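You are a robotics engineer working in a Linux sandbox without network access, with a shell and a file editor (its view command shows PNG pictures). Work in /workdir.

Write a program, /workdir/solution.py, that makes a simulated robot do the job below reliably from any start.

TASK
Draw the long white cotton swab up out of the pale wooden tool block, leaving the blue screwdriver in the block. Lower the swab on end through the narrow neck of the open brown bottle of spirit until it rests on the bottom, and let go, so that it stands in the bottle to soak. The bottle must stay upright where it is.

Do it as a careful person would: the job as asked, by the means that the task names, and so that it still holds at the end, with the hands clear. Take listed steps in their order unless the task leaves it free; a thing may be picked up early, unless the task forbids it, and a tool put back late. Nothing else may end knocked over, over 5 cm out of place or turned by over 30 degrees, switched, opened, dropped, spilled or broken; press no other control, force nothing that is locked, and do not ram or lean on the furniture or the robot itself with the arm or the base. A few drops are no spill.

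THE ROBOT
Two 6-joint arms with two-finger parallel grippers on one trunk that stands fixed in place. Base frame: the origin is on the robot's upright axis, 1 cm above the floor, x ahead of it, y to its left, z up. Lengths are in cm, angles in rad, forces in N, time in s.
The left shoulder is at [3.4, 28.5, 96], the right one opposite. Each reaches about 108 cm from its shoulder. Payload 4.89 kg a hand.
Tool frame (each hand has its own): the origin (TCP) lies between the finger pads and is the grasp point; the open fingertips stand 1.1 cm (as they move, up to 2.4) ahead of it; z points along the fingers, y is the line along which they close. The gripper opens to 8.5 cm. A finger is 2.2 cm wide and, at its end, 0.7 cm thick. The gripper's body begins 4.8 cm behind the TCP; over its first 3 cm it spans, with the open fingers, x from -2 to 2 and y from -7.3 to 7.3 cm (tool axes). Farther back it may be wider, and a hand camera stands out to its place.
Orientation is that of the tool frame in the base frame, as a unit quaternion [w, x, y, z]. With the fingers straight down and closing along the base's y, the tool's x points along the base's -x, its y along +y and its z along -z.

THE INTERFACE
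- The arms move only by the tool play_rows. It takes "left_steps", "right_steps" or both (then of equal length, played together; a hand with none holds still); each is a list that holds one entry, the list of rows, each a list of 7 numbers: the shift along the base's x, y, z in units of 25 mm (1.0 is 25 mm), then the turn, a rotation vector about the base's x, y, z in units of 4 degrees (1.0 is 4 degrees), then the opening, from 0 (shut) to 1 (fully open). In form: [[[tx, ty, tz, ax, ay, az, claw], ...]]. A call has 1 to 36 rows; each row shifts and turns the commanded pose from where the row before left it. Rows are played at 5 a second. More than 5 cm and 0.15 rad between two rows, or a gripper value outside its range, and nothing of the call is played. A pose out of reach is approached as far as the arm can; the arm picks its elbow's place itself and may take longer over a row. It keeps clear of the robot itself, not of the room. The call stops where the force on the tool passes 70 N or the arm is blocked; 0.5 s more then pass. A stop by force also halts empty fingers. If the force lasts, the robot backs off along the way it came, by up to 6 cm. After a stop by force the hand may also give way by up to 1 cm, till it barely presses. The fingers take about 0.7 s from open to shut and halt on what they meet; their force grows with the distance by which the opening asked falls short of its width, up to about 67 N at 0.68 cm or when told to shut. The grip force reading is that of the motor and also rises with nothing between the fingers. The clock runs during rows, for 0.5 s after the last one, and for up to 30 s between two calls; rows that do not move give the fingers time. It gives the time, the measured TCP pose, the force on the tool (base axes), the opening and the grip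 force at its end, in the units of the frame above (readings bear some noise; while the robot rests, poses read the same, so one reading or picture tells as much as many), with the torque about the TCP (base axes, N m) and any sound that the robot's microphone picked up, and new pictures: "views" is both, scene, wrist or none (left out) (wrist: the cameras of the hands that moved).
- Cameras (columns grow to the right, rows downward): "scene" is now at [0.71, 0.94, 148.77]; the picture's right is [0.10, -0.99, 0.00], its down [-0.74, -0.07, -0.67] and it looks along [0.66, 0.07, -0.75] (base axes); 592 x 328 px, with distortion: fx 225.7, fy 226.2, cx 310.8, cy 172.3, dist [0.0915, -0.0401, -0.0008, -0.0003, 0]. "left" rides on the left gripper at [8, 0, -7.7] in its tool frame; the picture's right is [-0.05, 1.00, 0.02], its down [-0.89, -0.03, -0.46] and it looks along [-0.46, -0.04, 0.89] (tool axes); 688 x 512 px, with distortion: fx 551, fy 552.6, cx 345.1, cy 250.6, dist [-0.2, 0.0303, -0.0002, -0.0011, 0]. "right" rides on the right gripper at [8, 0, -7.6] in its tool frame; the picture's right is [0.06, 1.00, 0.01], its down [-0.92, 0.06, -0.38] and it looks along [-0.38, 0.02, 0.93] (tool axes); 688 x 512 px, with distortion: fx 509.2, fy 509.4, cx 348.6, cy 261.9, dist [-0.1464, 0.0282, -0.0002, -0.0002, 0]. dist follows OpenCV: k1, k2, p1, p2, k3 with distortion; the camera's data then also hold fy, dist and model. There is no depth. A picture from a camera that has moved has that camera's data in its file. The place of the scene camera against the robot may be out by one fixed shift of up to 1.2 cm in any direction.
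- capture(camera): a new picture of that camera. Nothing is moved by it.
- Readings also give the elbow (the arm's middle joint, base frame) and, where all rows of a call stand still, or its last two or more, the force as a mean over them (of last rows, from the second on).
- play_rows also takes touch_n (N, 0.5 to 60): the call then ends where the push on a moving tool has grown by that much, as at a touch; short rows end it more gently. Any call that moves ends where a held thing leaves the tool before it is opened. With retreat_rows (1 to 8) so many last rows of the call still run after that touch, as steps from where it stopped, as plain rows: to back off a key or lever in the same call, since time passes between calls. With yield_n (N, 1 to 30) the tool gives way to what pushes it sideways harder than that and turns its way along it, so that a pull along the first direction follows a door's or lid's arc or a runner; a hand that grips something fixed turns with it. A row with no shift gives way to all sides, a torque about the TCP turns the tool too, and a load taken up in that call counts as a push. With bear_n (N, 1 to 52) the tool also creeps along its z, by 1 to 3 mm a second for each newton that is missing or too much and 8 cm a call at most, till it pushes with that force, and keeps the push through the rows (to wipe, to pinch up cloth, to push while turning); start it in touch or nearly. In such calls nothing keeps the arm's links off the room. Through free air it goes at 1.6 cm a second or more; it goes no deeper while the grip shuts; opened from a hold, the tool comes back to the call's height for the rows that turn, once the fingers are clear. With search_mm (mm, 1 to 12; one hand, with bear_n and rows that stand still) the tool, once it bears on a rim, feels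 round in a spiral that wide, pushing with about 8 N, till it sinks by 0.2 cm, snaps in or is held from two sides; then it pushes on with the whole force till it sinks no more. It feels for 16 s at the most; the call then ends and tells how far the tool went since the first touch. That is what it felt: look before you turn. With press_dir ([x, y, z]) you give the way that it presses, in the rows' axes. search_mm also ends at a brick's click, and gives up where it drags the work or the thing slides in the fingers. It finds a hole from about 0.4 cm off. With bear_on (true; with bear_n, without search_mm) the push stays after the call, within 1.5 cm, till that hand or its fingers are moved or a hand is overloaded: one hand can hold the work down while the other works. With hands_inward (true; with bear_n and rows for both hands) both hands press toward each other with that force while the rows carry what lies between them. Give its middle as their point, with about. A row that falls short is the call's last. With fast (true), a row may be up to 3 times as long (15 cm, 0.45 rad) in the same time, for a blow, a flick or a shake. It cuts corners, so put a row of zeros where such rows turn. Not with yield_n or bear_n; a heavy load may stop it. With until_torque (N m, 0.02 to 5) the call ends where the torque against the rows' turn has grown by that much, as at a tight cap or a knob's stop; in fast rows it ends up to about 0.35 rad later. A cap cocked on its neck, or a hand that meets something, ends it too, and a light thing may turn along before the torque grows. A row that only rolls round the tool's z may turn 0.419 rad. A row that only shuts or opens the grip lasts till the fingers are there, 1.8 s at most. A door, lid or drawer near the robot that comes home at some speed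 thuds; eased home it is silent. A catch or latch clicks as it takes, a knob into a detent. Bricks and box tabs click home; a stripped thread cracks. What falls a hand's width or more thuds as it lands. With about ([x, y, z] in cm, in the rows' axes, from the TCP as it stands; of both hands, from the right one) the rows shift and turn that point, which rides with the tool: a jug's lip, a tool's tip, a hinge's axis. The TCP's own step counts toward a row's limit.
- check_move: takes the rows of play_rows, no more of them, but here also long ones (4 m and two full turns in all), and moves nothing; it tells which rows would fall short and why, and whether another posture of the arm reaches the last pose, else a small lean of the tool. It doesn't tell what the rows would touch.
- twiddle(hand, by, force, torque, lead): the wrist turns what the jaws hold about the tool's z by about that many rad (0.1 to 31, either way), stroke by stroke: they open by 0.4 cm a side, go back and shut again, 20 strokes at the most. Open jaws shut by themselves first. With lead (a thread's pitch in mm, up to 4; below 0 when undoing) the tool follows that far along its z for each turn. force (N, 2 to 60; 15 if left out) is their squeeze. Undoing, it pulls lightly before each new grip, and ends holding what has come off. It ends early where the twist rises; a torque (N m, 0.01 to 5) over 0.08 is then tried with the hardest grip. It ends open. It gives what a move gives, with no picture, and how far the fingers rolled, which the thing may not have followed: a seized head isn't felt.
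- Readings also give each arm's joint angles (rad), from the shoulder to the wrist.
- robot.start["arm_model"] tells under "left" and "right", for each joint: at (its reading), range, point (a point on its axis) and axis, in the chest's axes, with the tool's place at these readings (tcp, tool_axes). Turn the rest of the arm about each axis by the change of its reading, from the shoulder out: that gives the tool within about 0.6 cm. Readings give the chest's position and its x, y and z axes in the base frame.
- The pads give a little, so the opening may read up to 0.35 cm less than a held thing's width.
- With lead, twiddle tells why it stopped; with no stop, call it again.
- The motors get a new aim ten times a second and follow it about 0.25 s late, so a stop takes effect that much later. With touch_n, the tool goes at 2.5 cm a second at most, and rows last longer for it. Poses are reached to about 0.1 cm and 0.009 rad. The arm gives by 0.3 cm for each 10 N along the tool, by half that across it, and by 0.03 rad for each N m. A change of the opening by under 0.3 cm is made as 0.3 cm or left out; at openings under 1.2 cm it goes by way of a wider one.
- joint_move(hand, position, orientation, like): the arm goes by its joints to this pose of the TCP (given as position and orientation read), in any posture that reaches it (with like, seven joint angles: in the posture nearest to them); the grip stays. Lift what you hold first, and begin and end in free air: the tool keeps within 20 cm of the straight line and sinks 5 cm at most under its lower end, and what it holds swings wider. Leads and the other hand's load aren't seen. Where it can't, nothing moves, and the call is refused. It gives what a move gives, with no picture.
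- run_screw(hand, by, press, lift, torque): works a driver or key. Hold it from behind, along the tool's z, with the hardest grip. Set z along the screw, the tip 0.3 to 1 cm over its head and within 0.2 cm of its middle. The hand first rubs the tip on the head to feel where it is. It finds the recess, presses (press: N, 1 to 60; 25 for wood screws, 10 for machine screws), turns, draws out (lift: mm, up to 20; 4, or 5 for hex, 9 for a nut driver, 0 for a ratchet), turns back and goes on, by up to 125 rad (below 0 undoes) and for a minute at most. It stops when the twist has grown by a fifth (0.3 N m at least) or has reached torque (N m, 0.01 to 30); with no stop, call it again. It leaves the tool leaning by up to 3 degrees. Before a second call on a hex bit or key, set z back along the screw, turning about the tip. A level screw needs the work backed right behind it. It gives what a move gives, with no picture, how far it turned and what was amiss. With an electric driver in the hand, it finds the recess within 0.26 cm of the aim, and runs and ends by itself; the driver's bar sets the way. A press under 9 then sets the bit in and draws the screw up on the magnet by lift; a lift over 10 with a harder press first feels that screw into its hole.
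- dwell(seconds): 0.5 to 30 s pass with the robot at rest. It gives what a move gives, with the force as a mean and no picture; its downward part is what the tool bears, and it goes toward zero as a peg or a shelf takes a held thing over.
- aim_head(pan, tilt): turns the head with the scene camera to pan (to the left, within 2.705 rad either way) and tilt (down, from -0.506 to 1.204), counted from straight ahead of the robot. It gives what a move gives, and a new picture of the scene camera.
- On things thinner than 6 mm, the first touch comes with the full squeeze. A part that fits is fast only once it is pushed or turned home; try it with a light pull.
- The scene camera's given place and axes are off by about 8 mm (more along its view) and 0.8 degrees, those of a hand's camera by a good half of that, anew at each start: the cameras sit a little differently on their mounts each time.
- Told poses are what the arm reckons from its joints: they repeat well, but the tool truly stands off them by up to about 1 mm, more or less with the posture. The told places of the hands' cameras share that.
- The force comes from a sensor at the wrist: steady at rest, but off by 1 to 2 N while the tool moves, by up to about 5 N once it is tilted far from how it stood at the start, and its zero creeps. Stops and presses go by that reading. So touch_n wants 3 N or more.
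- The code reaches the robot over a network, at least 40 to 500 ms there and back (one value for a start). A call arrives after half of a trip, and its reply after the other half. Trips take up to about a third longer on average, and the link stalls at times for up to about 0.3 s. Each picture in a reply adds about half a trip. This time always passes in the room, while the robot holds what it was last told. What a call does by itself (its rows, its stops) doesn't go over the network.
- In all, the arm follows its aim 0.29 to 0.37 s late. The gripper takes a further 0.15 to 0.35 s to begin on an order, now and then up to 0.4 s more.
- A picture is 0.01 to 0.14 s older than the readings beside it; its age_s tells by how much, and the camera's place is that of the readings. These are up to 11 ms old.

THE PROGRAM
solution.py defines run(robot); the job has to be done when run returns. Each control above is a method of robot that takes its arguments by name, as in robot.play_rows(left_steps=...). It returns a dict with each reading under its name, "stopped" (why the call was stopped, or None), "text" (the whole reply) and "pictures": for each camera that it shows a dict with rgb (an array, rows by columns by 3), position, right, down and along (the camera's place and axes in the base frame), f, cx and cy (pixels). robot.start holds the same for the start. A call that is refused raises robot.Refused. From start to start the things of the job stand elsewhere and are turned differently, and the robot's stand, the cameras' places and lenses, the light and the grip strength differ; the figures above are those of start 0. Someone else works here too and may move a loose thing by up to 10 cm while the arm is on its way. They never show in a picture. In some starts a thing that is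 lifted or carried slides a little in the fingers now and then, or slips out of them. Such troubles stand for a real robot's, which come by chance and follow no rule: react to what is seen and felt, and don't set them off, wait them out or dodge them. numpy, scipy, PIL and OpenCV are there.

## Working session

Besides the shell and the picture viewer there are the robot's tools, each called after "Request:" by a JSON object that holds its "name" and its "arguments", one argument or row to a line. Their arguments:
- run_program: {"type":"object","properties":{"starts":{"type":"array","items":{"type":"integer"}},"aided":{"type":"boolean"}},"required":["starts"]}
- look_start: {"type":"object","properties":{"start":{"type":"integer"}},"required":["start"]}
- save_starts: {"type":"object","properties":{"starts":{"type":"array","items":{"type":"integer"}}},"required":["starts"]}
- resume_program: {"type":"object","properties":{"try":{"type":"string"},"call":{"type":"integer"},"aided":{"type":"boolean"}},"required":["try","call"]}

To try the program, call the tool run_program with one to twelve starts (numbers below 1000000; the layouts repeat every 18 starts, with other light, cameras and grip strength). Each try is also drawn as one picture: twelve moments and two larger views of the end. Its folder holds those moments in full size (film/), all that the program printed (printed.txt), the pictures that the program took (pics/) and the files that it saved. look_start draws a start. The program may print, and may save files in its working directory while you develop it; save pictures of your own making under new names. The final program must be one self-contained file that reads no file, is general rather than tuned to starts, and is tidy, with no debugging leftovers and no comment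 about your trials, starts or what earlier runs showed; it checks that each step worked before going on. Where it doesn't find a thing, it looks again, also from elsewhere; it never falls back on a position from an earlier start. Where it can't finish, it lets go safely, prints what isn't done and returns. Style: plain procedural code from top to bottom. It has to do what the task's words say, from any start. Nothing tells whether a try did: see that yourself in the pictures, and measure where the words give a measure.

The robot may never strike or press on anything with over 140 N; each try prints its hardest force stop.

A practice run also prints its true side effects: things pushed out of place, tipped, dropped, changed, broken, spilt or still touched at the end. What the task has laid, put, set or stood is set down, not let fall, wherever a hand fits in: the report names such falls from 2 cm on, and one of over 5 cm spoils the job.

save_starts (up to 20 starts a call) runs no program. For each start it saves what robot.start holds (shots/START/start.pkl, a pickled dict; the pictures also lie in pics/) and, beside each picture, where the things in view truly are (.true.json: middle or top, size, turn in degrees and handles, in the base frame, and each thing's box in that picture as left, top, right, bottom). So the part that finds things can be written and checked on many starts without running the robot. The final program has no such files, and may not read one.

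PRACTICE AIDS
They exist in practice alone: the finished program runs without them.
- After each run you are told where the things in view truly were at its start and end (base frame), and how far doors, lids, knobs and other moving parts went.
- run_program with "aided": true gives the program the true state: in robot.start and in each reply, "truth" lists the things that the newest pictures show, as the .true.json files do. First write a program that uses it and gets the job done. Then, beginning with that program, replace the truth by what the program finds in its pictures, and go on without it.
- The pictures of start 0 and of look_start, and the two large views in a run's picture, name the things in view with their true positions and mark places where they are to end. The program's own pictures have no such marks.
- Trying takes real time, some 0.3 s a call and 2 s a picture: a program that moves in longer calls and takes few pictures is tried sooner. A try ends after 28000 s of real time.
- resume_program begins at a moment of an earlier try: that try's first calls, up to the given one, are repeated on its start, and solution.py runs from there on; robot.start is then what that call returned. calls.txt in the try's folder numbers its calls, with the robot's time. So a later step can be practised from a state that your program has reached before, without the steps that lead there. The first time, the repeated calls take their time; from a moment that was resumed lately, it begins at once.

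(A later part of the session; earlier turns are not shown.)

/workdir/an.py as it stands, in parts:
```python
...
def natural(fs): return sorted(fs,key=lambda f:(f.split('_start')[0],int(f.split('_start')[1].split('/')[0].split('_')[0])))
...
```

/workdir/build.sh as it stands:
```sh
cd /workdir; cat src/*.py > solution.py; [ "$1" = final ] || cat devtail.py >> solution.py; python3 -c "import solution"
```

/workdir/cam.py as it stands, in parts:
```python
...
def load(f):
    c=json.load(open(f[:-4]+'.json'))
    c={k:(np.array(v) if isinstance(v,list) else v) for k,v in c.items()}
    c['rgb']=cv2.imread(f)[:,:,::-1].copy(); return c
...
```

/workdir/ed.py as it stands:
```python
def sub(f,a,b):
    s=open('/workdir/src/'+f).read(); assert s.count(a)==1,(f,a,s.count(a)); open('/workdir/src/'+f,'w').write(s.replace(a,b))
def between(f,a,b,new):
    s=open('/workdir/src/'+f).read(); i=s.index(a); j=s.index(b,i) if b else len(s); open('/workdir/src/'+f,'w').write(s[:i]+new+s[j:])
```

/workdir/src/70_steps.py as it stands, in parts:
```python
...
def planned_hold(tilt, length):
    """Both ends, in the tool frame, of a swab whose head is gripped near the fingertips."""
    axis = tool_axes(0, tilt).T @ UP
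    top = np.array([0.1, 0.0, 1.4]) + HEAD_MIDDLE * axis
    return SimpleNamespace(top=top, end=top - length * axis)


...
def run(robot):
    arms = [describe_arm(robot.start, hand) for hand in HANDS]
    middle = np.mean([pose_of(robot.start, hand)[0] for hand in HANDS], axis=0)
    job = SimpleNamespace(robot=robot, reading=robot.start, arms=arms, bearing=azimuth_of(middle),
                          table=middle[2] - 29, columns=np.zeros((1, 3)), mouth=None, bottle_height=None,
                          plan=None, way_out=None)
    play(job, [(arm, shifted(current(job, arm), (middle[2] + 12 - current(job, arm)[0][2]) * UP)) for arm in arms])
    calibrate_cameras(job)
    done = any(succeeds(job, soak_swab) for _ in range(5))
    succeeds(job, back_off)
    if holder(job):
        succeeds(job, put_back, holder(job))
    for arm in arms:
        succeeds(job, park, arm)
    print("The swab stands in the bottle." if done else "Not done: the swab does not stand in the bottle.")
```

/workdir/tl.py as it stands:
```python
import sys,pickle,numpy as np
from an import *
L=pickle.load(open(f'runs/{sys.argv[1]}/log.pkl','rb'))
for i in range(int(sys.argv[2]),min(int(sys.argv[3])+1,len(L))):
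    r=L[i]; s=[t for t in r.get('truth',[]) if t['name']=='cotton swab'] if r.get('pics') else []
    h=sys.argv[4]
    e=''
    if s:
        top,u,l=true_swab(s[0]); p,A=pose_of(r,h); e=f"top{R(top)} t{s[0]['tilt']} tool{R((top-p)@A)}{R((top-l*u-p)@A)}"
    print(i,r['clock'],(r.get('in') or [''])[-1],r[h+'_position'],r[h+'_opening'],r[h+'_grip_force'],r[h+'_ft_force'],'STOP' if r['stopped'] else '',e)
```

Request:
{"name": "run_program", "arguments": {
  "starts": [106,107,112,113,114,115,116,117,118,119,120,121]
}}

```text
start 106: the program ran to its end; ended at 105 s after 33 calls; force stops 0; side effects: none; picture: runs/016_start106/film.png
truly, at the start (base frame, cm): cotton swab middle [90.7, 21.9, 86.5], turned 135.0 degrees; spirit bottle top [92.5, -8.0, 78.6], turned -149.0 degrees; toothbrush middle [86.9, 36.6, 79.1], turned 51.0 degrees; yellow polishing cloth middle [62.7, 56.5, 78.3], its own corners [[48.7, 54.8, 78.3], [63.9, 42.8, 78.3], [76.0, 58.0, 78.3], [60.8, 69.9, 78.3]], 100% lying open; small screwdriver middle [97.2, 29.5, 84.9], turned -25.0 degrees; wooden tool block middle [93.7, 26.0, 80.2], turned -45.0 degrees; felt polishing block middle [82.5, 56.7, 79.5], turned -33.0 degrees; spirit bottle middle [92.5, -8.0, 84.7], turned -149.0 degrees
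truly, at the end (base frame, cm): cotton swab middle [92.6, -8.4, 86.3], turned 120.0 degrees; spirit bottle top [92.5, -8.0, 78.6], turned -149.0 degrees
The swab stands in the bottle.

start 107: the program ran to its end; ended at 110 s after 37 calls; force stops 0; side effects: none; picture: runs/016_start107/film.png
truly, at the start (base frame, cm): spirit bottle top [98.4, 12.1, 70.8], turned 13.0 degrees; book middle [68.3, 25.4, 80.8], turned -83.0 degrees; yellow polishing cloth middle [67.2, 54.3, 70.5], its own corners [[54.6, 52.7, 70.5], [68.4, 41.9, 70.5], [79.3, 55.7, 70.5], [65.5, 66.5, 70.5]], 100% lying open; felt polishing block middle [83.7, 54.8, 71.7], turned -44.0 degrees; fuel can spout middle [78.0, 76.9, 81.2], turned to -0.0 degrees (shut 0.0, open 90.0)
truly, at the end (base frame, cm): cotton swab middle [98.8, 12.2, 77.8], turned 145.0 degrees; spirit bottle top [98.4, 12.1, 70.8], turned 13.0 degrees; book middle [68.3, 25.4, 80.8], turned -83.0 degrees; magnifying glass middle [92.3, 64.5, 121.1], turned -26.0 degrees
truly, parts that move: fuel can spout turns from 0 (shut) to 90 (open) degrees: -0 at the start, -0 to -0 on the way, -0 at the end; chrome diamond lighter snuffer lid turns from 0 (shut) to 95 (open) degrees: -0 at the start, -0 to -0 on the way, -0 at the end; chrome diamond lighter roller turns from 0 (shut) to 360 (open) degrees: 0 at the start, 0 to 0 on the way, 0 at the end
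The swab stands in the bottle.

start 112: the program ran to its end; ended at 119 s after 33 calls; force stops 0; side effects: none; picture: runs/016_start112/film.png
truly, at the start (base frame, cm): cotton swab middle [91.0, 0.5, 89.0], turned 153.0 degrees; spirit bottle top [96.5, -21.8, 80.8], turned 4.0 degrees; book middle [74.6, -10.1, 91.0], turned -162.0 degrees; yellow polishing cloth middle [68.5, 42.9, 80.4], its own corners [[53.9, 44.3, 80.5], [66.6, 28.7, 80.4], [82.3, 41.4, 80.5], [69.7, 57.0, 80.4]], 100% lying open; toothbrush middle [86.8, 17.0, 81.3], turned 5.0 degrees
truly, at the end (base frame, cm): cotton swab middle [96.7, -21.4, 88.8], turned 96.0 degrees; spirit bottle top [96.5, -21.8, 80.8], turned 4.0 degrees
The swab stands in the bottle.

start 113: the program ran to its end; ended at 105 s after 33 calls; force stops 0; side effects: none; picture: runs/016_start113/film.png
truly, at the start (base frame, cm): spirit bottle top [92.5, -35.1, 74.0], turned -100.0 degrees; spirit bottle middle [92.5, -35.1, 79.7], turned -100.0 degrees; yellow polishing cloth middle [75.5, 35.5, 73.7], its own corners [[62.4, 37.0, 73.7], [73.6, 22.8, 73.7], [87.9, 34.0, 73.7], [76.7, 48.2, 73.7]], 100% lying open
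truly, at the end (base frame, cm): cotton swab middle [92.9, -35.0, 81.3], turned 96.0 degrees; spirit bottle top [92.5, -35.1, 74.0], turned -100.0 degrees
truly, parts that move: black enamel lighter snuffer lid turns from 0 (shut) to 95 (open) degrees: -0 at the start, -0 to -0 on the way, -0 at the end
The swab stands in the bottle.

start 114: the program ran to its end; ended at 102 s after 33 calls; force stops 0; side effects: none; picture: runs/016_start114/film.png
truly, at the start (base frame, cm): cotton swab middle [88.6, 22.6, 87.2], turned 126.0 degrees; spirit bottle top [84.7, 1.7, 79.2], turned 119.0 degrees; book middle [67.5, 20.1, 88.9], turned 156.0 degrees; yellow polishing cloth middle [60.2, 56.5, 78.8], its own corners [[46.0, 55.1, 78.9], [61.1, 42.6, 78.8], [73.8, 57.7, 78.9], [58.6, 70.2, 78.9]], 100% lying open; toothbrush middle [83.7, 36.2, 79.7], turned 41.0 degrees; spirit bottle middle [84.7, 1.7, 85.4], turned 119.0 degrees; felt polishing block middle [80.0, 55.4, 80.2], turned -31.0 degrees; small screwdriver middle [96.2, 29.1, 85.6], turned -34.0 degrees; wooden tool block middle [92.2, 26.2, 80.9], turned -54.0 degrees
truly, at the end (base frame, cm): cotton swab middle [85.2, 1.9, 87.0], turned 147.0 degrees; spirit bottle top [84.7, 1.7, 79.2], turned 119.0 degrees; book middle [67.5, 20.1, 88.9], turned 156.0 degrees
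truly, parts that move: black enamel lighter snuffer lid turns from 0 (shut) to 95 (open) degrees: -0 at the start, -0 to -0 on the way, -0 at the end
The swab stands in the bottle.

start 115: the program ran to its end; ended at 100 s after 33 calls; force stops 0; side effects: none; picture: runs/016_start115/film.png
truly, at the start (base frame, cm): spirit bottle top [76.4, -1.5, 79.8], turned -115.0 degrees; pen pot middle [70.2, 21.4, 84.5], turned -177.0 degrees; yellow polishing cloth middle [66.4, 42.3, 79.4], its own corners [[52.1, 43.0, 79.5], [65.3, 28.3, 79.4], [80.1, 41.5, 79.5], [66.9, 56.2, 79.4]], 100% lying open; spirit bottle middle [76.4, -1.5, 86.0], turned -115.0 degrees; toothbrush middle [83.9, 15.7, 80.2], turned 42.0 degrees
truly, at the end (base frame, cm): cotton swab middle [76.9, -1.3, 87.7], turned 133.0 degrees; spirit bottle top [76.4, -1.5, 79.8], turned -115.0 degrees; pen pot middle [70.2, 21.4, 84.5], turned -177.0 degrees
The swab stands in the bottle.

start 116: the program ran to its end; ended at 131 s after 38 calls; force stops 0; side effects: none; picture: runs/016_start116/film.png
truly, at the start (base frame, cm): book middle [53.4, -60.3, 89.9], turned -4.0 degrees; wooden tool block middle [74.9, -51.9, 81.7], turned -68.0 degrees; small screwdriver middle [79.6, -50.0, 86.5], turned -48.0 degrees; yellow polishing cloth middle [76.5, -7.8, 79.7], its own corners [[65.6, 1.6, 79.7], [67.0, -18.1, 79.7], [86.8, -16.7, 79.7], [85.3, 2.9, 79.7]], 100% lying open
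truly, at the end (base frame, cm): cotton swab middle [66.2, -94.1, 87.7], turned 125.0 degrees; spirit bottle top [65.8, -94.0, 80.0], turned 132.0 degrees; book middle [53.4, -60.3, 89.9], turned -4.0 degrees
truly, parts that move: chrome diamond lighter snuffer lid turns from 0 (shut) to 95 (open) degrees: -0 at the start, -0 to -0 on the way, -0 at the end; chrome diamond lighter roller turns from 0 (shut) to 360 (open) degrees: 0 at the start, 0 to 0 on the way, 0 at the end
Setback: the swab slipped out of the fingers.
The swab stands in the bottle.

start 117: the program ran to its end; ended at 115 s after 37 calls; force stops 0; side effects: none; picture: runs/016_start117/film.png
truly, at the start (base frame, cm): cotton swab middle [87.2, 7.3, 79.9], turned 126.0 degrees; spirit bottle top [82.8, -17.8, 72.6], turned -105.0 degrees; book middle [73.1, -2.0, 82.7], turned 35.0 degrees; spirit bottle middle [82.8, -17.8, 78.3], turned -105.0 degrees; yellow polishing cloth middle [66.7, 43.1, 72.3], its own corners [[53.6, 43.4, 72.3], [66.0, 30.3, 72.3], [79.2, 42.7, 72.3], [66.8, 55.8, 72.3]], 100% lying open; toothbrush middle [84.6, 18.4, 73.0], turned 22.0 degrees
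truly, at the end (base frame, cm): cotton swab middle [82.7, -18.1, 79.8], turned -179.0 degrees; spirit bottle top [82.8, -17.8, 72.6], turned -105.0 degrees
The swab stands in the bottle.

start 118: the program ran to its end; ended at 108 s after 35 calls; force stops 0; side effects: none; picture: runs/016_start118/film.png
truly, at the start (base frame, cm): cotton swab middle [85.8, 14.1, 77.4], turned 123.0 degrees; spirit bottle top [91.9, -12.4, 70.4], turned -105.0 degrees; book middle [67.6, 16.6, 80.0], turned -171.0 degrees; toothbrush middle [82.4, 29.2, 70.8], turned 78.0 degrees; yellow polishing cloth middle [62.5, 46.3, 70.1], its own corners [[50.0, 45.4, 70.1], [62.9, 34.0, 70.1], [74.4, 46.9, 70.1], [61.5, 58.3, 70.1]], 100% lying open; felt polishing block middle [79.5, 44.9, 71.2], turned -79.0 degrees; small screwdriver middle [92.8, 19.6, 76.0], turned -37.0 degrees; wooden tool block middle [89.1, 17.2, 71.8], turned -57.0 degrees; magnifying glass middle [87.8, 54.9, 120.1], turned -30.0 degrees; filling cradle middle [88.8, 42.3, 71.2], turned -42.0 degrees; polish tin lid middle [80.1, 54.3, 71.5], turned -93.0 degrees; metal polish tin middle [80.1, 54.3, 70.8], turned -93.0 degrees; spirit bottle middle [91.9, -12.4, 75.8], turned -105.0 degrees; glass soaking dish middle [96.8, 37.7, 71.9], turned -9.0 degrees
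truly, at the end (base frame, cm): cotton swab middle [91.6, -12.5, 77.3], turned 91.0 degrees; spirit bottle top [91.9, -12.4, 70.4], turned -105.0 degrees; book middle [67.6, 16.6, 80.0], turned -171.0 degrees
truly, parts that move: chrome diamond lighter snuffer lid turns from 0 (shut) to 95 (open) degrees: -0 at the start, -0 to -0 on the way, -0 at the end; black enamel lighter snuffer lid turns from 0 (shut) to 95 (open) degrees: -0 at the start, -0 to -0 on the way, -0 at the end
The swab stands in the bottle.

start 119: the program ran to its end; ended at 104 s after 33 calls; force stops 0; side effects: none; picture: runs/016_start119/film.png
truly, at the start (base frame, cm): cotton swab middle [84.1, 9.8, 77.6], turned 130.0 degrees; spirit bottle top [72.7, -12.0, 70.4], turned -57.0 degrees; pen pot middle [67.4, 5.3, 74.7], turned 136.0 degrees; spirit bottle middle [72.7, -12.0, 76.0], turned -57.0 degrees; toothbrush middle [85.5, 23.7, 70.8], turned 10.0 degrees; small screwdriver middle [90.5, 16.2, 76.2], turned -30.0 degrees; yellow polishing cloth middle [64.7, 43.8, 70.1], its own corners [[51.9, 44.4, 70.2], [63.7, 31.4, 70.1], [76.8, 43.1, 70.2], [65.1, 56.1, 70.2]], 100% lying open; wooden tool block middle [87.1, 13.3, 71.9], turned -50.0 degrees; felt polishing block middle [81.7, 41.2, 71.3], turned -50.0 degrees; filling cradle middle [90.9, 36.7, 71.3], turned -48.0 degrees; book middle [91.8, -9.9, 79.8], turned -54.0 degrees; polish tin lid middle [87.4, 45.5, 71.8], turned -48.0 degrees; metal polish tin middle [87.4, 45.5, 71.0], turned -48.0 degrees; glass soaking dish middle [97.5, 30.7, 72.2], turned -48.0 degrees; glass spirit pot middle [101.1, 23.1, 71.4], turned -48.0 degrees; spirit bottle cap middle [94.3, -26.5, 70.8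], turned -76.0 degrees
truly, at the end (base frame, cm): cotton swab middle [73.1, -12.3, 77.5], turned 113.0 degrees; spirit bottle top [72.7, -12.0, 70.4], turned -57.0 degrees; magnifying glass middle [91.3, 49.6, 120.9], turned -36.0 degrees
The swab stands in the bottle.

start 120: the program ran to its end; ended at 113 s after 34 calls; force stops 0; side effects: none; picture: runs/016_start120/film.png
truly, at the start (base frame, cm): cotton swab middle [87.3, 1.5, 85.8], turned 147.0 degrees; spirit bottle top [93.4, -14.1, 78.0], turned -38.0 degrees; book middle [74.4, -10.1, 87.5], turned 112.0 degrees; yellow polishing cloth middle [65.3, 41.6, 77.6], its own corners [[51.4, 43.0, 77.7], [63.5, 28.0, 77.7], [78.5, 40.1, 77.7], [66.5, 55.0, 77.7]], 100% lying open; felt polishing block middle [83.6, 37.3, 78.9], turned -10.0 degrees; toothbrush middle [86.3, 16.6, 78.4], turned 20.0 degrees; small screwdriver middle [92.0, 10.2, 84.3], turned -13.0 degrees; polish tin lid middle [89.1, 43.9, 79.4], turned -49.0 degrees; wooden tool block middle [89.3, 6.1, 79.6], turned -33.0 degrees; metal polish tin middle [89.1, 43.9, 78.5], turned -49.0 degrees; filling cradle middle [95.5, 34.3, 79.0], turned -63.0 degrees; magnifying glass middle [94.8, 46.5, 133.3], turned -39.0 degrees
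truly, at the end (base frame, cm): cotton swab middle [93.8, -14.4, 85.7], turned 170.0 degrees; spirit bottle top [93.4, -14.1, 78.0], turned -38.0 degrees
truly, parts that move: chrome diamond lighter snuffer lid turns from 0 (shut) to 95 (open) degrees: -0 at the start, -0 to -0 on the way, -0 at the end; chrome diamond lighter roller turns from 0 (shut) to 360 (open) degrees: 0 at the start, 0 to 0 on the way, 0 at the end
The swab stands in the bottle.

start 121: the program ran to its end; ended at 108 s after 33 calls; force stops 0; side effects: none; picture: runs/016_start121/film.png
truly, at the start (base frame, cm): cotton swab middle [90.0, 7.9, 80.3], turned 121.0 degrees; spirit bottle top [84.9, -5.8, 73.0], turned -145.0 degrees; book middle [74.5, 16.1, 83.3], turned 105.0 degrees; yellow polishing cloth middle [70.4, 43.7, 72.6], its own corners [[57.3, 44.1, 72.7], [69.5, 30.8, 72.7], [82.9, 43.1, 72.7], [70.7, 56.3, 72.7]], 100% lying open; spirit bottle middle [84.9, -5.8, 78.7], turned -145.0 degrees; felt polishing block middle [87.5, 40.9, 73.9], turned -75.0 degrees; small screwdriver middle [97.5, 13.3, 78.9], turned -39.0 degrees; filling cradle middle [94.1, 33.3, 73.9], turned -3.0 degrees; toothbrush middle [95.2, 19.7, 73.3], turned 28.0 degrees; wooden tool block middle [93.5, 10.9, 74.5], turned -59.0 degrees; polish tin lid middle [91.0, 49.0, 74.3], turned -26.0 degrees; metal polish tin middle [91.0, 49.0, 73.5], turned -26.0 degrees; glass soaking dish middle [104.6, 30.8, 74.5], turned -74.0 degrees
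truly, at the end (base frame, cm): cotton swab middle [85.1, -5.4, 80.2], turned 106.0 degrees; spirit bottle top [84.9, -5.8, 73.0], turned -145.0 degrees; book middle [74.5, 16.1, 83.3], turned 105.0 degrees
truly, parts that move: black enamel lighter snuffer lid turns from 0 (shut) to 95 (open) degrees: -0 at the start, -0 to -0 on the way, -0 at the end
The swab stands in the bottle.
```

```bash
cd /workdir && grep -v "bottles_in\|top_near\|swab_between" runs/016_start116/notes.txt | cut -c1-200; python3 tl.py 016_start116 14 32 right;  for d in runs/016*; do echo $d $(grep stick_line $d/notes.txt | grep -o "clarity=[0-9.]*" | cut -c9-) "|" $(grep "plan_grip" $d/notes.txt | tail -1 | grep -o "top=[^,]*") $(grep "measure_hold" $d/notes.txt | head -4 | grep -o "top=[^,]*") "|" $(grep off_c $d/notes.txt | cut -d'>' -f2); done | sed 's/top=.//g; s/runs.//'
```

```text
[2] camera_error -> [0.06, 0.09, 0.42] 
[2] camera_error -> [-0.03, 0.36, 0.48] 
[6] standing_swab -> [71.36, -55.85, 94.89] 
[10] standing_swab -> [71.77, -56.02, 94.69] 
[10] survey -> {top=[71.77, -56.02, 94.69] axis=[0.0, 0.0, 1.0]} ([65.69, -94.01, 92.56], 12.96, 79.59)
[10] plan_grip -> {merit=7.78 arm=right held={top=[-0.11, 0.0, 0.84] end=[4.85, 0.0, 14.46]} azimuth=-0.66} 
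[13] measure_bottle -> None ([65.64, -94.06, 92.81], 12.96, 79.59)
[16] measure_swab -> {top=[70.87, -55.54, 95.93] axis=[0.05, -0.12, 0.99]} 
[16] plan_grip -> {merit=7.78 arm=right held={top=[-0.11, 0.0, 0.84] end=[5.33, 0.0, 15.76]} azimuth=-0.64} 
[17] heads_near -> ((1.00, [70.84, -55.51, 95.89], [0.05, -0.12, 0.99])) 
[21] take_swab -> None 
[26] mouth_near -> [66.01, -94.44, 91.87] 
[26] mouth_near -> [65.74, -94.13, 92.72] 
[26] stick_line -> {view=view:left clarity=0.72 end=[65.86, -93.95, 94.56]} 
[26] stick_line -> {view=view:right clarity=0.99 end=[65.61, -94.02, 94.96]} 
[26] measure_hold -> True {top=[0.66, 0.0, 0.67] end=[5.22, -0.05, 15.91]}[65.78, -94.13, 92.72]
[26] off_centre -> 0.10 
[26] centre_over_mouth -> True 
[29] mouth_near -> [66.03, -94.58, 91.82] 
[29] mouth_near -> [65.61, -93.94, 93.1] 
[29] stick_line -> {view=view:left clarity=0.85 end=None} 
[29] stick_line -> {view=view:right clarity=0.99 end=None} 
[29] measure_hold -> True {top=[0.67, -0.03, 0.66] end=[5.37, -0.1, 15.87]}[65.81, -94.11, 92.67]
[29] off_centre -> 0.07 
[29] enter_neck -> True 
[30] t=101.3 STOP [(8.53, [-1.3, -0.7, 1.0]), (0.0, [-0.8, -0.3, 0.1])] ['stopped in row 12 (right hand): the held thing left the tool; the commanded pose is now the measured one']
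[30] lower_to_bottom !! the swab slipped out of the fingers
[36] standing_swab -> [65.6, -94.52, 94.56] 
[36] survey -> {top=[65.6, -94.52, 94.56] axis=[0.0, 0.0, 1.0]} ([65.64, -94.58, 92.76], 13.04, 79.71)
[38] cpu 26
14 52.8 measure_swab [68.55, -57.87, 102.81] 8.53 0.0 [-0.4, -0.8, 0.3]  
15 56.5 measure_swab [67.36, -50.51, 101.36] 8.53 0.0 [-0.2, -0.8, -0.1]  
16 59.2 measure_swab [68.08, -55.39, 102.79] 8.53 0.0 [-0.2, -0.5, 0.2]  
17 61.7 take_swab [70.86, -56.07, 101.72] 3.37 0.1 [-0.6, -0.7, 0.2]  
18 65.1 take_swab [70.64, -55.35, 96.76] 3.37 0.1 [-0.5, -0.4, 0.4]  
19 67.8 take_swab [70.64, -55.35, 96.75] 0.37 82.6 [-0.6, -0.1, 0.4]  
20 70.1 take_swab [69.87, -53.61, 97.26] 0.37 82.4 [-0.2, -0.7, -0.5]  
21 74.4 take_swab [69.82, -53.61, 112.47] 0.37 83.3 [-0.3, -0.4, -0.8]  
22 79.6  [67.85, -93.39, 112.44] 0.44 83.9 [-0.1, 0.1, -0.1]  
23 83.7  [67.84, -93.39, 112.44] 0.44 84.2 [-0.6, -0.5, -0.2]  
24 85.0  [67.85, -93.39, 112.45] 0.44 84.3 [-0.6, -0.2, 0.1]  
25 86.5 centre_over_mouth [65.35, -93.8, 111.91] 0.44 83.8 [-0.1, -0.2, 0.0]  
26 87.8 centre_over_mouth [65.35, -93.8, 111.91] 0.44 83.9 [-0.1, -0.3, 0.2]  
27 90.0 enter_neck [66.12, -94.45, 110.94] 0.44 83.9 [-0.3, -0.3, 0.1]  
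28 96.9 enter_neck [66.15, -94.41, 102.21] 0.44 83.6 [-0.4, -0.4, 0.5]  
29 98.2 enter_neck [66.15, -94.41, 102.22] 0.44 84.2 [-0.5, -0.4, 0.3]  
30 101.3 lower_to_bottom [66.14, -94.41, 99.64] 0.0 69.6 [-0.8, -0.3, 0.1] STOP 
31 103.4  [66.15, -94.42, 99.63] 3.4 0.0 [-0.5, -0.6, 0.3]  
32 107.1  [66.14, -94.39, 111.98] 3.4 0.1 [-0.3, -0.2, -0.2]  
016_start106 0.94 0.58 0.87 0.91 | -0.29 -0.18 -0.16 | 0.21 0.04
016_start107 0.99 0.70 0.98 0.72 0.96 0.71 | -0.2 -0.12 -0.05 -0.08 | 0.78 0.08 0.30
016_start112 0.49 0.71 0.61 0.64 | -0.29 -0.3 -0.3 | 0.19 0.15
016_start113 0.56 0.90 0.84 0.89 | -0.24 -0.16 -0.14 | 0.33 0.07
016_start114 1.00 0.76 1.00 0.81 | -0.2 -0.13 -0.11 | 0.27 0.09
016_start115 0.95 0.75 0.94 0.64 | -0.24 -0.22 -0.18 | 0.20 0.05
016_start116 0.72 0.99 0.85 0.99 | -0.11 0.66 0.67 | 0.10 0.07
016_start117 0.73 0.69 0.65 0.59 0.82 0.71 | -0.24 -0.02 -0.02 -0.14 | 0.53 0.01 0.06
016_start118 0.68 0.87 0.77 0.84 0.99 0.74 | -0.2 0.03 0.06 0.04 | 0.54 0.08 0.13
016_start119 0.85 0.78 0.87 0.73 | -0.11 -0.34 -0.42 | 0.17 0.08
016_start120 0.82 0.81 0.99 0.89 | -0.15 -0.12 0.0 | 0.04 0.16
016_start121 0.79 0.75 0.55 0.76 | -0.29 -0.19 -0.17 | 0.16 0.06
```

```bash
cd /workdir && cat > t11.py <<'E'
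import sys,glob,re,pickle
from an import *
rows=[]
for d in natural(sum((glob.glob(f'runs/{p}*') for p in sys.argv[1:]),[])):
    N=open(d+'/notes.txt').read().split('\n'); L=pickle.load(open(d+'/log.pkl','rb'))
    g=lambda l:[np.array(eval(re.search(k+r'=(\[[^]]*\])',l).group(1))) for k in('top','end')]
    P=[l for l in N if 'plan_grip ->' in l]; H=[l for l in N if 'measure_hold -> True' in l]
    if not P or not H or len(H)>6: continue
    t0,e0=g(P[-1]); t1,e1=g(H[-1]); a=(e0-t0)/np.linalg.norm(e0-t0); p=np.array([a[2],0,-a[0]])
    ops=[min(r['left_opening'],r['right_opening']) for r in L]; ops=[o for o in ops if o<.8]; u=[o for i,o in enumerate(ops) if i==0 or o!=ops[i-1]]
    F=max(max(r['left_grip_force'],r['right_grip_force']) for r in L)
    rows.append(((t1-t0)@p,f"{d[5:]} top {(t1-t0)@p:.2f} end {(e1-e0)@p:.2f} ax {(e1-e0)@a:.2f} t={np.degrees(np.arctan2(a[0],a[2])):.0f} F={F:.0f} {u}"))
for _,s in sorted(rows): print(s)
E
python3 t11.py 011 012 016
```

```text
011_start34 top -0.42 end -0.70 ax 0.14 t=40 F=40 [0.35]
016_start119 top -0.32 end -0.02 ax -0.08 t=20 F=36 [0.41]
011_start27 top -0.21 end -0.12 ax 0.23 t=35 F=86 [0.4]
011_start35 top -0.14 end 1.34 ax 0.16 t=30 F=61 [0.32, 0.29, 0.32, 0.29]
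011_start28 top -0.13 end -0.16 ax 0.09 t=35 F=90 [0.33]
012_start109 top -0.10 end 0.13 ax 0.09 t=35 F=89 [0.31]
011_start29 top -0.08 end -0.15 ax 0.09 t=20 F=81 [0.41]
012_start104 top -0.08 end 0.98 ax 0.09 t=45 F=31 [0.42]
012_start108 top -0.05 end 0.02 ax 0.25 t=35 F=66 [0.44]
012_start102 top -0.05 end 0.36 ax 0.13 t=25 F=55 [0.36]
012_start105 top -0.04 end 0.00 ax -0.04 t=30 F=50 [0.33]
016_start117 top -0.03 end 0.44 ax 0.36 t=35 F=18 [0.34]
012_start103 top 0.00 end -0.13 ax 0.06 t=30 F=43 [0.32]
016_start107 top 0.02 end 1.01 ax 0.31 t=30 F=70 [0.32, 0.28]
011_start30 top 0.04 end 1.59 ax -0.07 t=25 F=54 [0.36]
016_start112 top 0.06 end 0.21 ax -0.15 t=40 F=49 [0.48]
011_start37 top 0.06 end 0.28 ax 0.30 t=35 F=41 [0.33]
012_start101 top 0.09 end -0.04 ax 0.12 t=20 F=38 [0.4]
016_start120 top 0.09 end -0.09 ax 0.28 t=25 F=66 [0.36]
011_start33 top 0.11 end 0.10 ax 0.02 t=30 F=77 [0.32]
016_start114 top 0.11 end 0.06 ax -0.04 t=30 F=72 [0.45]
016_start113 top 0.13 end -0.13 ax -0.01 t=35 F=74 [0.4, 0.32]
016_start115 top 0.13 end 0.14 ax -0.15 t=35 F=80 [0.38, 0.35]
012_start33 top 0.13 end -0.07 ax 0.19 t=30 F=78 [0.32]
016_start118 top 0.15 end 0.53 ax 0.39 t=30 F=79 [0.32, 0.29]
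016_start106 top 0.17 end 0.08 ax -0.01 t=40 F=52 [0.44]
011_start32 top 0.18 end -0.49 ax 0.15 t=40 F=45 [0.48]
016_start121 top 0.18 end 0.33 ax -0.05 t=40 F=44 [0.39]
012_start111 top 0.27 end -0.31 ax 0.05 t=35 F=18 [0.4]
011_start31 top 0.31 end 0.13 ax 0.21 t=35 F=93 [0.39, 0.45, 0.31]
011_start36 top 0.52 end -0.41 ax -0.04 t=35 F=80 [0.43]
012_start110 top 0.78 end -0.33 ax 0.36 t=25 F=21 [0.35, 0.4]
011_start25 top 0.78 end -0.25 ax 0.23 t=35 F=49 [0.48, 0.44]
016_start116 top 0.79 end -0.00 ax 0.12 t=20 F=84 [0.37, 0.44, 0.0]
012_start107 top 0.87 end -0.22 ax 0.32 t=30 F=72 [0.4, 0.0]
```

```bash
cd /workdir && python3 - <<'E'
from ed import *
sub('70_steps.py','np.array([0.1, 0.0, 1.4])','np.array([-0.35, 0.0, 1.4])')
sub('70_steps.py','plan=None, way_out=None)','plan=None, way_out=None, backdrop=None)')
E
sh build.sh
```

```text
(no output)
```

Request:
{"name": "run_program", "arguments": {
  "starts": [110,116,25,36,122,123,124,125,126,127,128,129]
}}

```text
start 110: the program ran to its end; ended at 99 s after 33 calls; force stops 0; side effects: none; picture: runs/017_start110/film.png
truly, at the start (base frame, cm): cotton swab middle [88.5, -0.5, 79.3], turned 131.0 degrees; spirit bottle top [74.8, -4.8, 72.1], turned -31.0 degrees; yellow polishing cloth middle [69.0, 36.1, 71.8], its own corners [[56.2, 37.4, 71.8], [67.3, 23.6, 71.8], [81.2, 34.6, 71.8], [70.2, 48.5, 71.8]], 100% lying open; book middle [84.7, -21.6, 81.3], turned -171.0 degrees; spirit bottle middle [74.8, -4.8, 77.7], turned -31.0 degrees; felt polishing block middle [85.7, 32.2, 72.9], turned -71.0 degrees; toothbrush middle [83.7, 12.8, 72.4], turned 2.0 degrees; polish tin lid middle [89.7, 39.9, 73.3], turned -13.0 degrees; metal polish tin middle [89.7, 39.9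, 72.5], turned -13.0 degrees; brass barley lighter snuffer lid middle [96.0, 46.7, 78.7], turned to -0.0 degrees (shut 0.0, open 95.0)
truly, at the end (base frame, cm): cotton swab middle [75.1, -5.0, 79.2], turned 132.0 degrees; spirit bottle top [74.8, -4.8, 72.1], turned -31.0 degrees
truly, parts that move: brass barley lighter snuffer lid turns from 0 (shut) to 95 (open) degrees: -0 at the start, -0 to -0 on the way, -0 at the end; chrome diamond lighter snuffer lid turns from 0 (shut) to 95 (open) degrees: -0 at the start, -0 to -0 on the way, -0 at the end; black enamel lighter snuffer lid turns from 0 (shut) to 95 (open) degrees: -0 at the start, -0 to -0 on the way, -0 at the end
The swab stands in the bottle.

start 116: the program ran to its end; ended at 124 s after 37 calls; force stops 0; side effects: none; picture: runs/017_start116/film.png
truly, at the start (base frame, cm): book middle [53.4, -60.3, 89.9], turned -4.0 degrees; wooden tool block middle [74.9, -51.9, 81.7], turned -68.0 degrees; small screwdriver middle [79.6, -50.0, 86.5], turned -48.0 degrees; yellow polishing cloth middle [76.5, -7.8, 79.7], its own corners [[65.6, 1.6, 79.7], [67.0, -18.1, 79.7], [86.8, -16.7, 79.7], [85.3, 2.9, 79.7]], 100% lying open
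truly, at the end (base frame, cm): cotton swab middle [65.5, -93.8, 87.9], turned 116.0 degrees; spirit bottle top [65.8, -94.0, 80.0], turned 132.0 degrees; book middle [53.4, -60.3, 89.9], turned -4.0 degrees
truly, parts that move: chrome diamond lighter snuffer lid turns from 0 (shut) to 95 (open) degrees: -0 at the start, -0 to -0 on the way, -0 at the end; chrome diamond lighter roller turns from 0 (shut) to 360 (open) degrees: 0 at the start, 0 to 0 on the way, 0 at the end
The swab stands in the bottle.

start 25: the program ran to its end; ended at 103 s after 34 calls; force stops 0; side effects: none; picture: runs/017_start25/film.png
truly, at the start (base frame, cm): cotton swab middle [90.3, 1.6, 87.8], turned 141.0 degrees; spirit bottle top [76.4, -1.5, 79.8], turned -115.0 degrees; book middle [92.4, -15.9, 91.9], turned -45.0 degrees; pen pot middle [70.2, 21.4, 84.5], turned -177.0 degrees; spirit bottle middle [76.4, -1.5, 86.0], turned -115.0 degrees; yellow polishing cloth middle [66.4, 42.3, 79.4], its own corners [[52.1, 43.0, 79.5], [65.3, 28.3, 79.4], [80.1, 41.5, 79.5], [66.9, 56.2, 79.4]], 100% lying open; toothbrush middle [83.9, 15.7, 80.2], turned 42.0 degrees
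truly, at the end (base frame, cm): cotton swab middle [76.2, -2.0, 87.7], turned 132.0 degrees; spirit bottle top [76.4, -1.5, 79.8], turned -115.0 degrees; pen pot middle [70.2, 21.4, 84.5], turned -177.0 degrees
The swab stands in the bottle.

start 36: the program ran to its end; ended at 110 s after 33 calls; force stops 0; side effects: none; picture: runs/017_start36/film.png
truly, at the start (base frame, cm): cotton swab middle [90.5, 4.5, 85.4], turned 126.0 degrees; spirit bottle top [84.0, -14.1, 77.5], turned -106.0 degrees; yellow polishing cloth middle [66.9, 43.0, 77.2], its own corners [[52.9, 43.4, 77.2], [66.1, 29.3, 77.2], [80.3, 42.5, 77.2], [67.1, 56.6, 77.2]], 100% lying open; toothbrush middle [86.5, 13.9, 78.0], turned 60.0 degrees; felt polishing block middle [85.8, 40.2, 78.3], turned -48.0 degrees; spirit bottle middle [84.0, -14.1, 83.6], turned -106.0 degrees
truly, at the end (base frame, cm): cotton swab middle [84.4, -13.7, 85.2], turned 115.0 degrees; spirit bottle top [84.0, -14.1, 77.5], turned -106.0 degrees
The swab stands in the bottle.

start 122: the program ran to its end; ended at 110 s after 33 calls; force stops 0; side effects: none; picture: runs/017_start122/film.png
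truly, at the start (base frame, cm): cotton swab middle [88.0, 6.6, 90.6], turned 128.0 degrees; spirit bottle top [85.3, -29.1, 82.4], turned 114.0 degrees; yellow polishing cloth middle [65.9, 47.2, 82.0], its own corners [[51.3, 48.1, 82.1], [64.5, 32.9, 82.0], [79.8, 46.1, 82.1], [66.6, 61.3, 82.0]], 100% lying open; spirit bottle middle [85.3, -29.1, 88.7], turned 114.0 degrees; toothbrush middle [87.0, 18.8, 82.8], turned 13.0 degrees
truly, at the end (base frame, cm): cotton swab middle [85.2, -28.8, 90.4], turned 106.0 degrees; spirit bottle top [85.3, -29.1, 82.4], turned 114.0 degrees
The swab stands in the bottle.

start 123: the program ran to its end; ended at 113 s after 33 calls; force stops 0; side effects: none; picture: runs/017_start123/film.png
truly, at the start (base frame, cm): spirit bottle top [75.8, -17.5, 71.2], turned 94.0 degrees; pen pot middle [80.1, 21.4, 75.6], turned 33.0 degrees; yellow polishing cloth middle [66.8, 37.9, 70.9], its own corners [[54.0, 39.2, 70.9], [65.2, 25.4, 70.9], [79.1, 36.6, 70.9], [67.9, 50.4, 70.9]], 100% lying open; spirit bottle middle [75.8, -17.5, 76.8], turned 94.0 degrees; spirit bottle cap middle [92.3, -34.0, 71.6], turned -20.0 degrees; toothbrush middle [85.0, 14.6, 71.6], turned 35.0 degrees; felt polishing block middle [83.4, 34.4, 72.1], turned 2.0 degrees; book middle [97.4, -18.7, 81.8], turned 36.0 degrees; small screwdriver middle [93.4, 7.5, 77.0], turned -41.0 degrees; wooden tool block middle [89.4, 5.3, 72.7], turned -61.0 degrees; polish tin lid middle [88.7, 40.3, 72.4], turned -54.0 degrees; filling cradle middle [92.9, 29.3, 72.1], turned -51.0 degrees; metal polish tin middle [88.7, 40.3, 71.6], turned -54.0 degrees
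truly, at the end (base frame, cm): cotton swab middle [76.1, -17.9, 78.3], turned 104.0 degrees; spirit bottle top [75.8, -17.5, 71.2], turned 94.0 degrees; magnifying glass middle [94.1, 42.5, 122.3], turned -39.0 degrees
The swab stands in the bottle.

start 124: the program ran to its end; ended at 114 s after 33 calls; force stops 0; side effects: none; picture: runs/017_start124/film.png
truly, at the start (base frame, cm): spirit bottle top [92.5, -8.0, 78.6], turned -149.0 degrees; yellow polishing cloth middle [62.7, 56.5, 78.3], its own corners [[48.7, 54.8, 78.3], [63.9, 42.8, 78.3], [76.0, 58.0, 78.3], [60.8, 69.9, 78.3]], 100% lying open; spirit bottle middle [92.5, -8.0, 84.7], turned -149.0 degrees
truly, at the end (base frame, cm): cotton swab middle [92.6, -8.4, 86.3], turned 117.0 degrees; spirit bottle top [92.5, -8.0, 78.6], turned -149.0 degrees
The swab stands in the bottle.

start 125: the program ran to its end; ended at 108 s after 34 calls; force stops 0; side effects: none; picture: runs/017_start125/film.png
truly, at the start (base frame, cm): spirit bottle top [98.4, 12.1, 70.8], turned 13.0 degrees; book middle [68.3, 25.4, 80.8], turned -83.0 degrees; yellow polishing cloth middle [67.2, 54.3, 70.5], its own corners [[54.6, 52.7, 70.5], [68.4, 41.9, 70.5], [79.3, 55.7, 70.5], [65.5, 66.5, 70.5]], 100% lying open; felt polishing block middle [83.7, 54.8, 71.7], turned -44.0 degrees; toothbrush middle [90.4, 33.9, 71.2], turned 52.0 degrees; polish tin lid middle [88.0, 61.0, 72.0], turned -49.0 degrees; filling cradle middle [92.2, 51.2, 71.6], turned -19.0 degrees; metal polish tin middle [88.0, 61.0, 71.3], turned -49.0 degrees; lighter fuel can middle [77.5, 76.7, 76.0], turned 21.0 degrees
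truly, at the end (base frame, cm): cotton swab middle [98.0, 12.2, 77.8], turned 146.0 degrees; spirit bottle top [98.4, 12.1, 70.8], turned 13.0 degrees; book middle [68.3, 25.4, 80.8], turned -83.0 degrees; magnifying glass middle [92.3, 64.5, 121.1], turned -26.0 degrees
truly, parts that move: chrome diamond lighter snuffer lid turns from 0 (shut) to 95 (open) degrees: -0 at the start, -0 to -0 on the way, -0 at the end; chrome diamond lighter roller turns from 0 (shut) to 360 (open) degrees: 0 at the start, 0 to 0 on the way, 0 at the end
The swab stands in the bottle.

start 126: the program ran to its end; ended at 126 s after 37 calls; force stops 0; side effects: none; picture: runs/017_start126/film.png
truly, at the start (base frame, cm): cotton swab middle [90.5, 4.5, 85.4], turned 126.0 degrees; spirit bottle top [84.0, -14.1, 77.5], turned -106.0 degrees; spirit bottle middle [84.0, -14.1, 83.6], turned -106.0 degrees; yellow polishing cloth middle [66.9, 43.0, 77.2], its own corners [[52.9, 43.4, 77.2], [66.1, 29.3, 77.2], [80.3, 42.5, 77.2], [67.1, 56.6, 77.2]], 100% lying open; toothbrush middle [86.5, 13.9, 78.0], turned 60.0 degrees
truly, at the end (base frame, cm): cotton swab middle [83.6, -14.1, 85.2], turned 115.0 degrees; spirit bottle top [84.0, -14.1, 77.5], turned -106.0 degrees
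The swab stands in the bottle.

start 127: the program ran to its end; ended at 106 s after 33 calls; force stops 0; side effects: none; picture: runs/017_start127/film.png
truly, at the start (base frame, cm): cotton swab middle [90.6, 4.4, 80.6], turned 117.0 degrees; spirit bottle top [77.8, -15.5, 73.3], turned -53.0 degrees; spirit bottle middle [77.8, -15.5, 78.9], turned -53.0 degrees; yellow polishing cloth middle [72.5, 41.0, 73.0], its own corners [[59.6, 42.1, 73.0], [71.0, 28.3, 73.0], [84.9, 39.8, 73.0], [73.4, 53.5, 73.0]], 100% lying open; felt polishing block middle [90.1, 38.4, 74.2], turned -56.0 degrees; fuel can spout middle [89.8, 56.7, 84.0], turned to -0.0 degrees (shut 0.0, open 90.0); toothbrush middle [90.3, 15.9, 73.7], turned 37.0 degrees; filling cradle middle [95.6, 27.8, 74.2], turned -23.0 degrees; polish tin lid middle [97.5, 41.0, 74.6], turned -47.0 degrees; lighter fuel can middle [89.3, 57.1, 78.6], turned -46.0 degrees; metal polish tin middle [97.5, 41.0, 73.8], turned -47.0 degrees; small screwdriver middle [98.5, 9.2, 79.2], turned -43.0 degrees; magnifying glass middle [99.8, 45.8, 124.8], turned -38.0 degrees; spirit bottle cap middle [100.8, -33.1, 73.7], turned -77.0 degrees
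truly, at the end (base frame, cm): cotton swab middle [78.3, -15.4, 80.5], turned 102.0 degrees; spirit bottle top [77.8, -15.5, 73.3], turned -53.0 degrees
truly, parts that move: fuel can spout turns from 0 (shut) to 90 (open) degrees: -0 at the start, -0 to -0 on the way, -0 at the end
The swab stands in the bottle.

start 128: the program ran to its end; ended at 103 s after 33 calls; force stops 0; side effects: none; picture: runs/017_start128/film.png
truly, at the start (base frame, cm): cotton swab middle [88.5, -0.5, 79.3], turned 131.0 degrees; spirit bottle top [74.8, -4.8, 72.1], turned -31.0 degrees; book middle [84.7, -21.6, 81.3], turned -171.0 degrees; yellow polishing cloth middle [69.0, 36.1, 71.8], its own corners [[56.2, 37.4, 71.8], [67.3, 23.6, 71.8], [81.2, 34.6, 71.8], [70.2, 48.5, 71.8]], 100% lying open; toothbrush middle [83.7, 12.8, 72.4], turned 2.0 degrees; spirit bottle middle [74.8, -4.8, 77.7], turned -31.0 degrees; felt polishing block middle [85.7, 32.2, 72.9], turned -71.0 degrees; small screwdriver middle [94.8, 6.1, 77.9], turned -29.0 degrees; spirit bottle cap middle [93.9, -38.2, 72.4], turned -52.0 degrees; polish tin lid middle [89.7, 39.9, 73.3], turned -13.0 degrees; wooden tool block middle [91.4, 3.1, 73.6], turned -49.0 degrees; metal polish tin middle [89.7, 39.9, 72.5], turned -13.0 degrees; filling cradle middle [96.2, 28.5, 73.0], turned -57.0 degrees
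truly, at the end (base frame, cm): cotton swab middle [75.2, -4.8, 79.2], turned 132.0 degrees; spirit bottle top [74.8, -4.8, 72.1], turned -31.0 degrees
truly, parts that move: chrome diamond lighter snuffer lid turns from 0 (shut) to 95 (open) degrees: -0 at the start, -0 to -0 on the way, -0 at the end; black enamel lighter snuffer lid turns from 0 (shut) to 95 (open) degrees: -0 at the start, -0 to -0 on the way, -0 at the end
The swab stands in the bottle.

start 129: the program ran to its end; ended at 97 s after 33 calls; force stops 0; side effects: none; picture: runs/017_start129/film.png
truly, at the start (base frame, cm): cotton swab middle [84.4, 9.5, 90.6], turned 122.0 degrees; spirit bottle top [79.9, -6.5, 82.4], turned -17.0 degrees; yellow polishing cloth middle [57.9, 47.2, 82.1], its own corners [[43.3, 46.6, 82.1], [58.0, 32.9, 82.1], [71.8, 47.6, 82.1], [57.1, 61.3, 82.1]], 100% lying open; spirit bottle middle [79.9, -6.5, 88.8], turned -17.0 degrees; toothbrush middle [81.9, 25.8, 82.9], turned 71.0 degrees
truly, at the end (base frame, cm): cotton swab middle [80.1, -6.9, 90.5], turned 119.0 degrees; spirit bottle top [79.9, -6.5, 82.4], turned -17.0 degrees
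truly, parts that move: black enamel lighter snuffer lid turns from 0 (shut) to 95 (open) degrees: -0 at the start, -0 to -0 on the way, -0 at the end
The swab stands in the bottle.
```

```bash
cd /workdir && python3 t11.py 017; grep -h STOP runs/017*/notes.txt | cut -c1-130 | head -30
```

```text
017_start127 top -0.16 end 0.09 ax 0.15 t=35 F=29 [0.4, 0.36, 0.32]
017_start124 top -0.13 end 0.19 ax 0.16 t=40 F=68 [0.36, 0.32, 0.36, 0.32, 0.36]
017_start125 top -0.07 end -0.15 ax 0.19 t=30 F=25 [0.31]
017_start36 top -0.07 end -0.16 ax 0.01 t=35 F=80 [0.43]
017_start110 top -0.00 end 0.03 ax 0.03 t=25 F=22 [0.4]
017_start126 top 0.01 end 0.13 ax -0.04 t=35 F=66 [0.43]
017_start123 top 0.02 end -0.07 ax 0.13 t=30 F=54 [0.32]
017_start129 top 0.03 end 0.15 ax -0.03 t=35 F=41 [0.36, 0.49]
017_start122 top 0.05 end 0.33 ax 0.17 t=35 F=34 [0.48]
017_start25 top 0.06 end -0.00 ax 0.22 t=35 F=48 [0.4, 0.36]
017_start128 top 0.45 end -0.17 ax 0.11 t=25 F=34 [0.35, 0.38]
017_start116 top 0.70 end -0.22 ax 0.11 t=20 F=84 [0.48, 0.44]
[27] t=83.6 STOP [(8.53, [-0.4, -1.4, -1.4]), (0.4, [-1.0, -0.2, 2.2])] ["stopped in row 20 (right hand): the force on the tool ch
[28] t=85.0 STOP [(8.53, [-0.5, -1.4, -1.5]), (0.4, [-0.9, -0.1, 2.2])] ["stopped in row 4 (right hand): the force on the tool cha
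[31] t=108.8 STOP [(8.53, [-1.2, -0.6, 1.0]), (0.44, [-0.4, -0.3, 0.8])] ["stopped in row 21 (right hand): the force on the tool c
[32] t=110.2 STOP [(8.53, [-1.3, -0.6, 0.9]), (0.44, [-0.6, -0.3, 0.9])] ["stopped in row 4 (right hand): the force on the tool ch
[27] t=93.0 STOP [(8.53, [0.0, 0.3, -0.9]), (0.48, [0.5, -0.1, 0.8])] ["stopped in row 19 (right hand): the force on the tool chan
[28] t=94.5 STOP [(8.53, [0.1, 0.2, -0.8]), (0.48, [0.3, 0.2, 1.1])] ["stopped in row 4 (right hand): the force on the tool change
[27] t=95.2 STOP [(0.32, [-0.1, -0.2, 1.5]), (8.53, [-1.0, 0.9, -0.2])] ["stopped in row 19 (left hand): the force on the tool cha
[28] t=96.9 STOP [(0.32, [0.2, -0.2, 1.7]), (8.53, [-0.8, 0.9, -0.3])] ["stopped in row 4 (left hand): the force on the tool chang
[27] t=95.6 STOP [(0.32, [-0.1, -0.3, 1.3]), (8.52, [-1.5, 0.8, -0.1])] ["stopped in row 20 (left hand): the force on the tool cha
[28] t=97.3 STOP [(0.36, [-0.2, -0.2, 1.4]), (8.52, [-0.7, 1.0, 0.1])] ["stopped in row 4 (left hand): the force on the tool chang
[28] t=90.3 STOP [(0.31, [-0.6, -0.6, 0.9]), (8.53, [1.5, 1.8, 0.9])] ["stopped in row 18 (left hand): the force on the tool chang
[29] t=91.9 STOP [(0.31, [-0.4, -0.4, 1.0]), (8.53, [1.5, 1.8, 1.2])] ["stopped in row 5 (left hand): the force on the tool change
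[31] t=109.0 STOP [(8.52, [-1.4, -1.7, -0.6]), (0.43, [-0.1, 0.0, -0.7])] ["stopped in row 20 (right hand): the force on the tool 
[32] t=110.5 STOP [(8.52, [-1.3, -1.6, -0.7]), (0.43, [0.0, -0.2, -0.3])] ["stopped in row 4 (right hand): the force on the tool c
[27] t=89.5 STOP [(0.32, [-0.4, -0.6, 1.8]), (8.48, [-0.5, 0.4, -0.7])] ["stopped in row 18 (left hand): the force on the tool cha
[28] t=91.0 STOP [(0.32, [-0.2, -0.6, 1.6]), (8.48, [-0.2, 0.5, -0.2])] ["stopped in row 4 (left hand): the force on the tool chan
[27] t=87.4 STOP [(8.48, [0.3, -1.3, -0.3]), (0.38, [1.5, -1.0, -1.8])] ["stopped in row 20 (right hand): the force on the tool ch
[28] t=88.9 STOP [(8.48, [0.2, -1.3, -0.5]), (0.38, [1.5, -0.7, -1.6])] ["stopped in row 4 (right hand): the force on the tool cha
[27] t=82.3 STOP [(0.49, [3.0, -1.6, 2.5]), (8.51, [2.3, -0.8, -1.1])] ["stopped in row 17 (left hand): the force on the tool chan
[28] t=83.7 STOP [(0.49, [2.8, -1.2, 2.4]), (8.51, [2.2, -0.7, -1.1])] ["stopped in row 4 (left hand): the force on the tool chang
[28] t=87.8 STOP [(0.36, [-0.4, 1.1, 2.0]), (8.53, [-1.4, 2.6, -1.8])] ["stopped in row 20 (left hand): the force on the tool chan
[29] t=89.3 STOP [(0.36, [-0.4, 0.8, 1.9]), (8.53, [-1.7, 2.7, -1.6])] ["stopped in row 4 (left hand): the force on the tool chang
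[27] t=92.3 STOP [(8.53, [0.9, 0.1, 1.2]), (0.43, [-0.7, 2.2, 1.6])] ["stopped in row 20 (right hand): the force on the tool chang
[28] t=94.0 STOP [(8.53, [0.9, 0.1, 1.0]), (0.43, [-0.4, 2.1, 1.8])] ["stopped in row 4 (right hand): the force on the tool change
```

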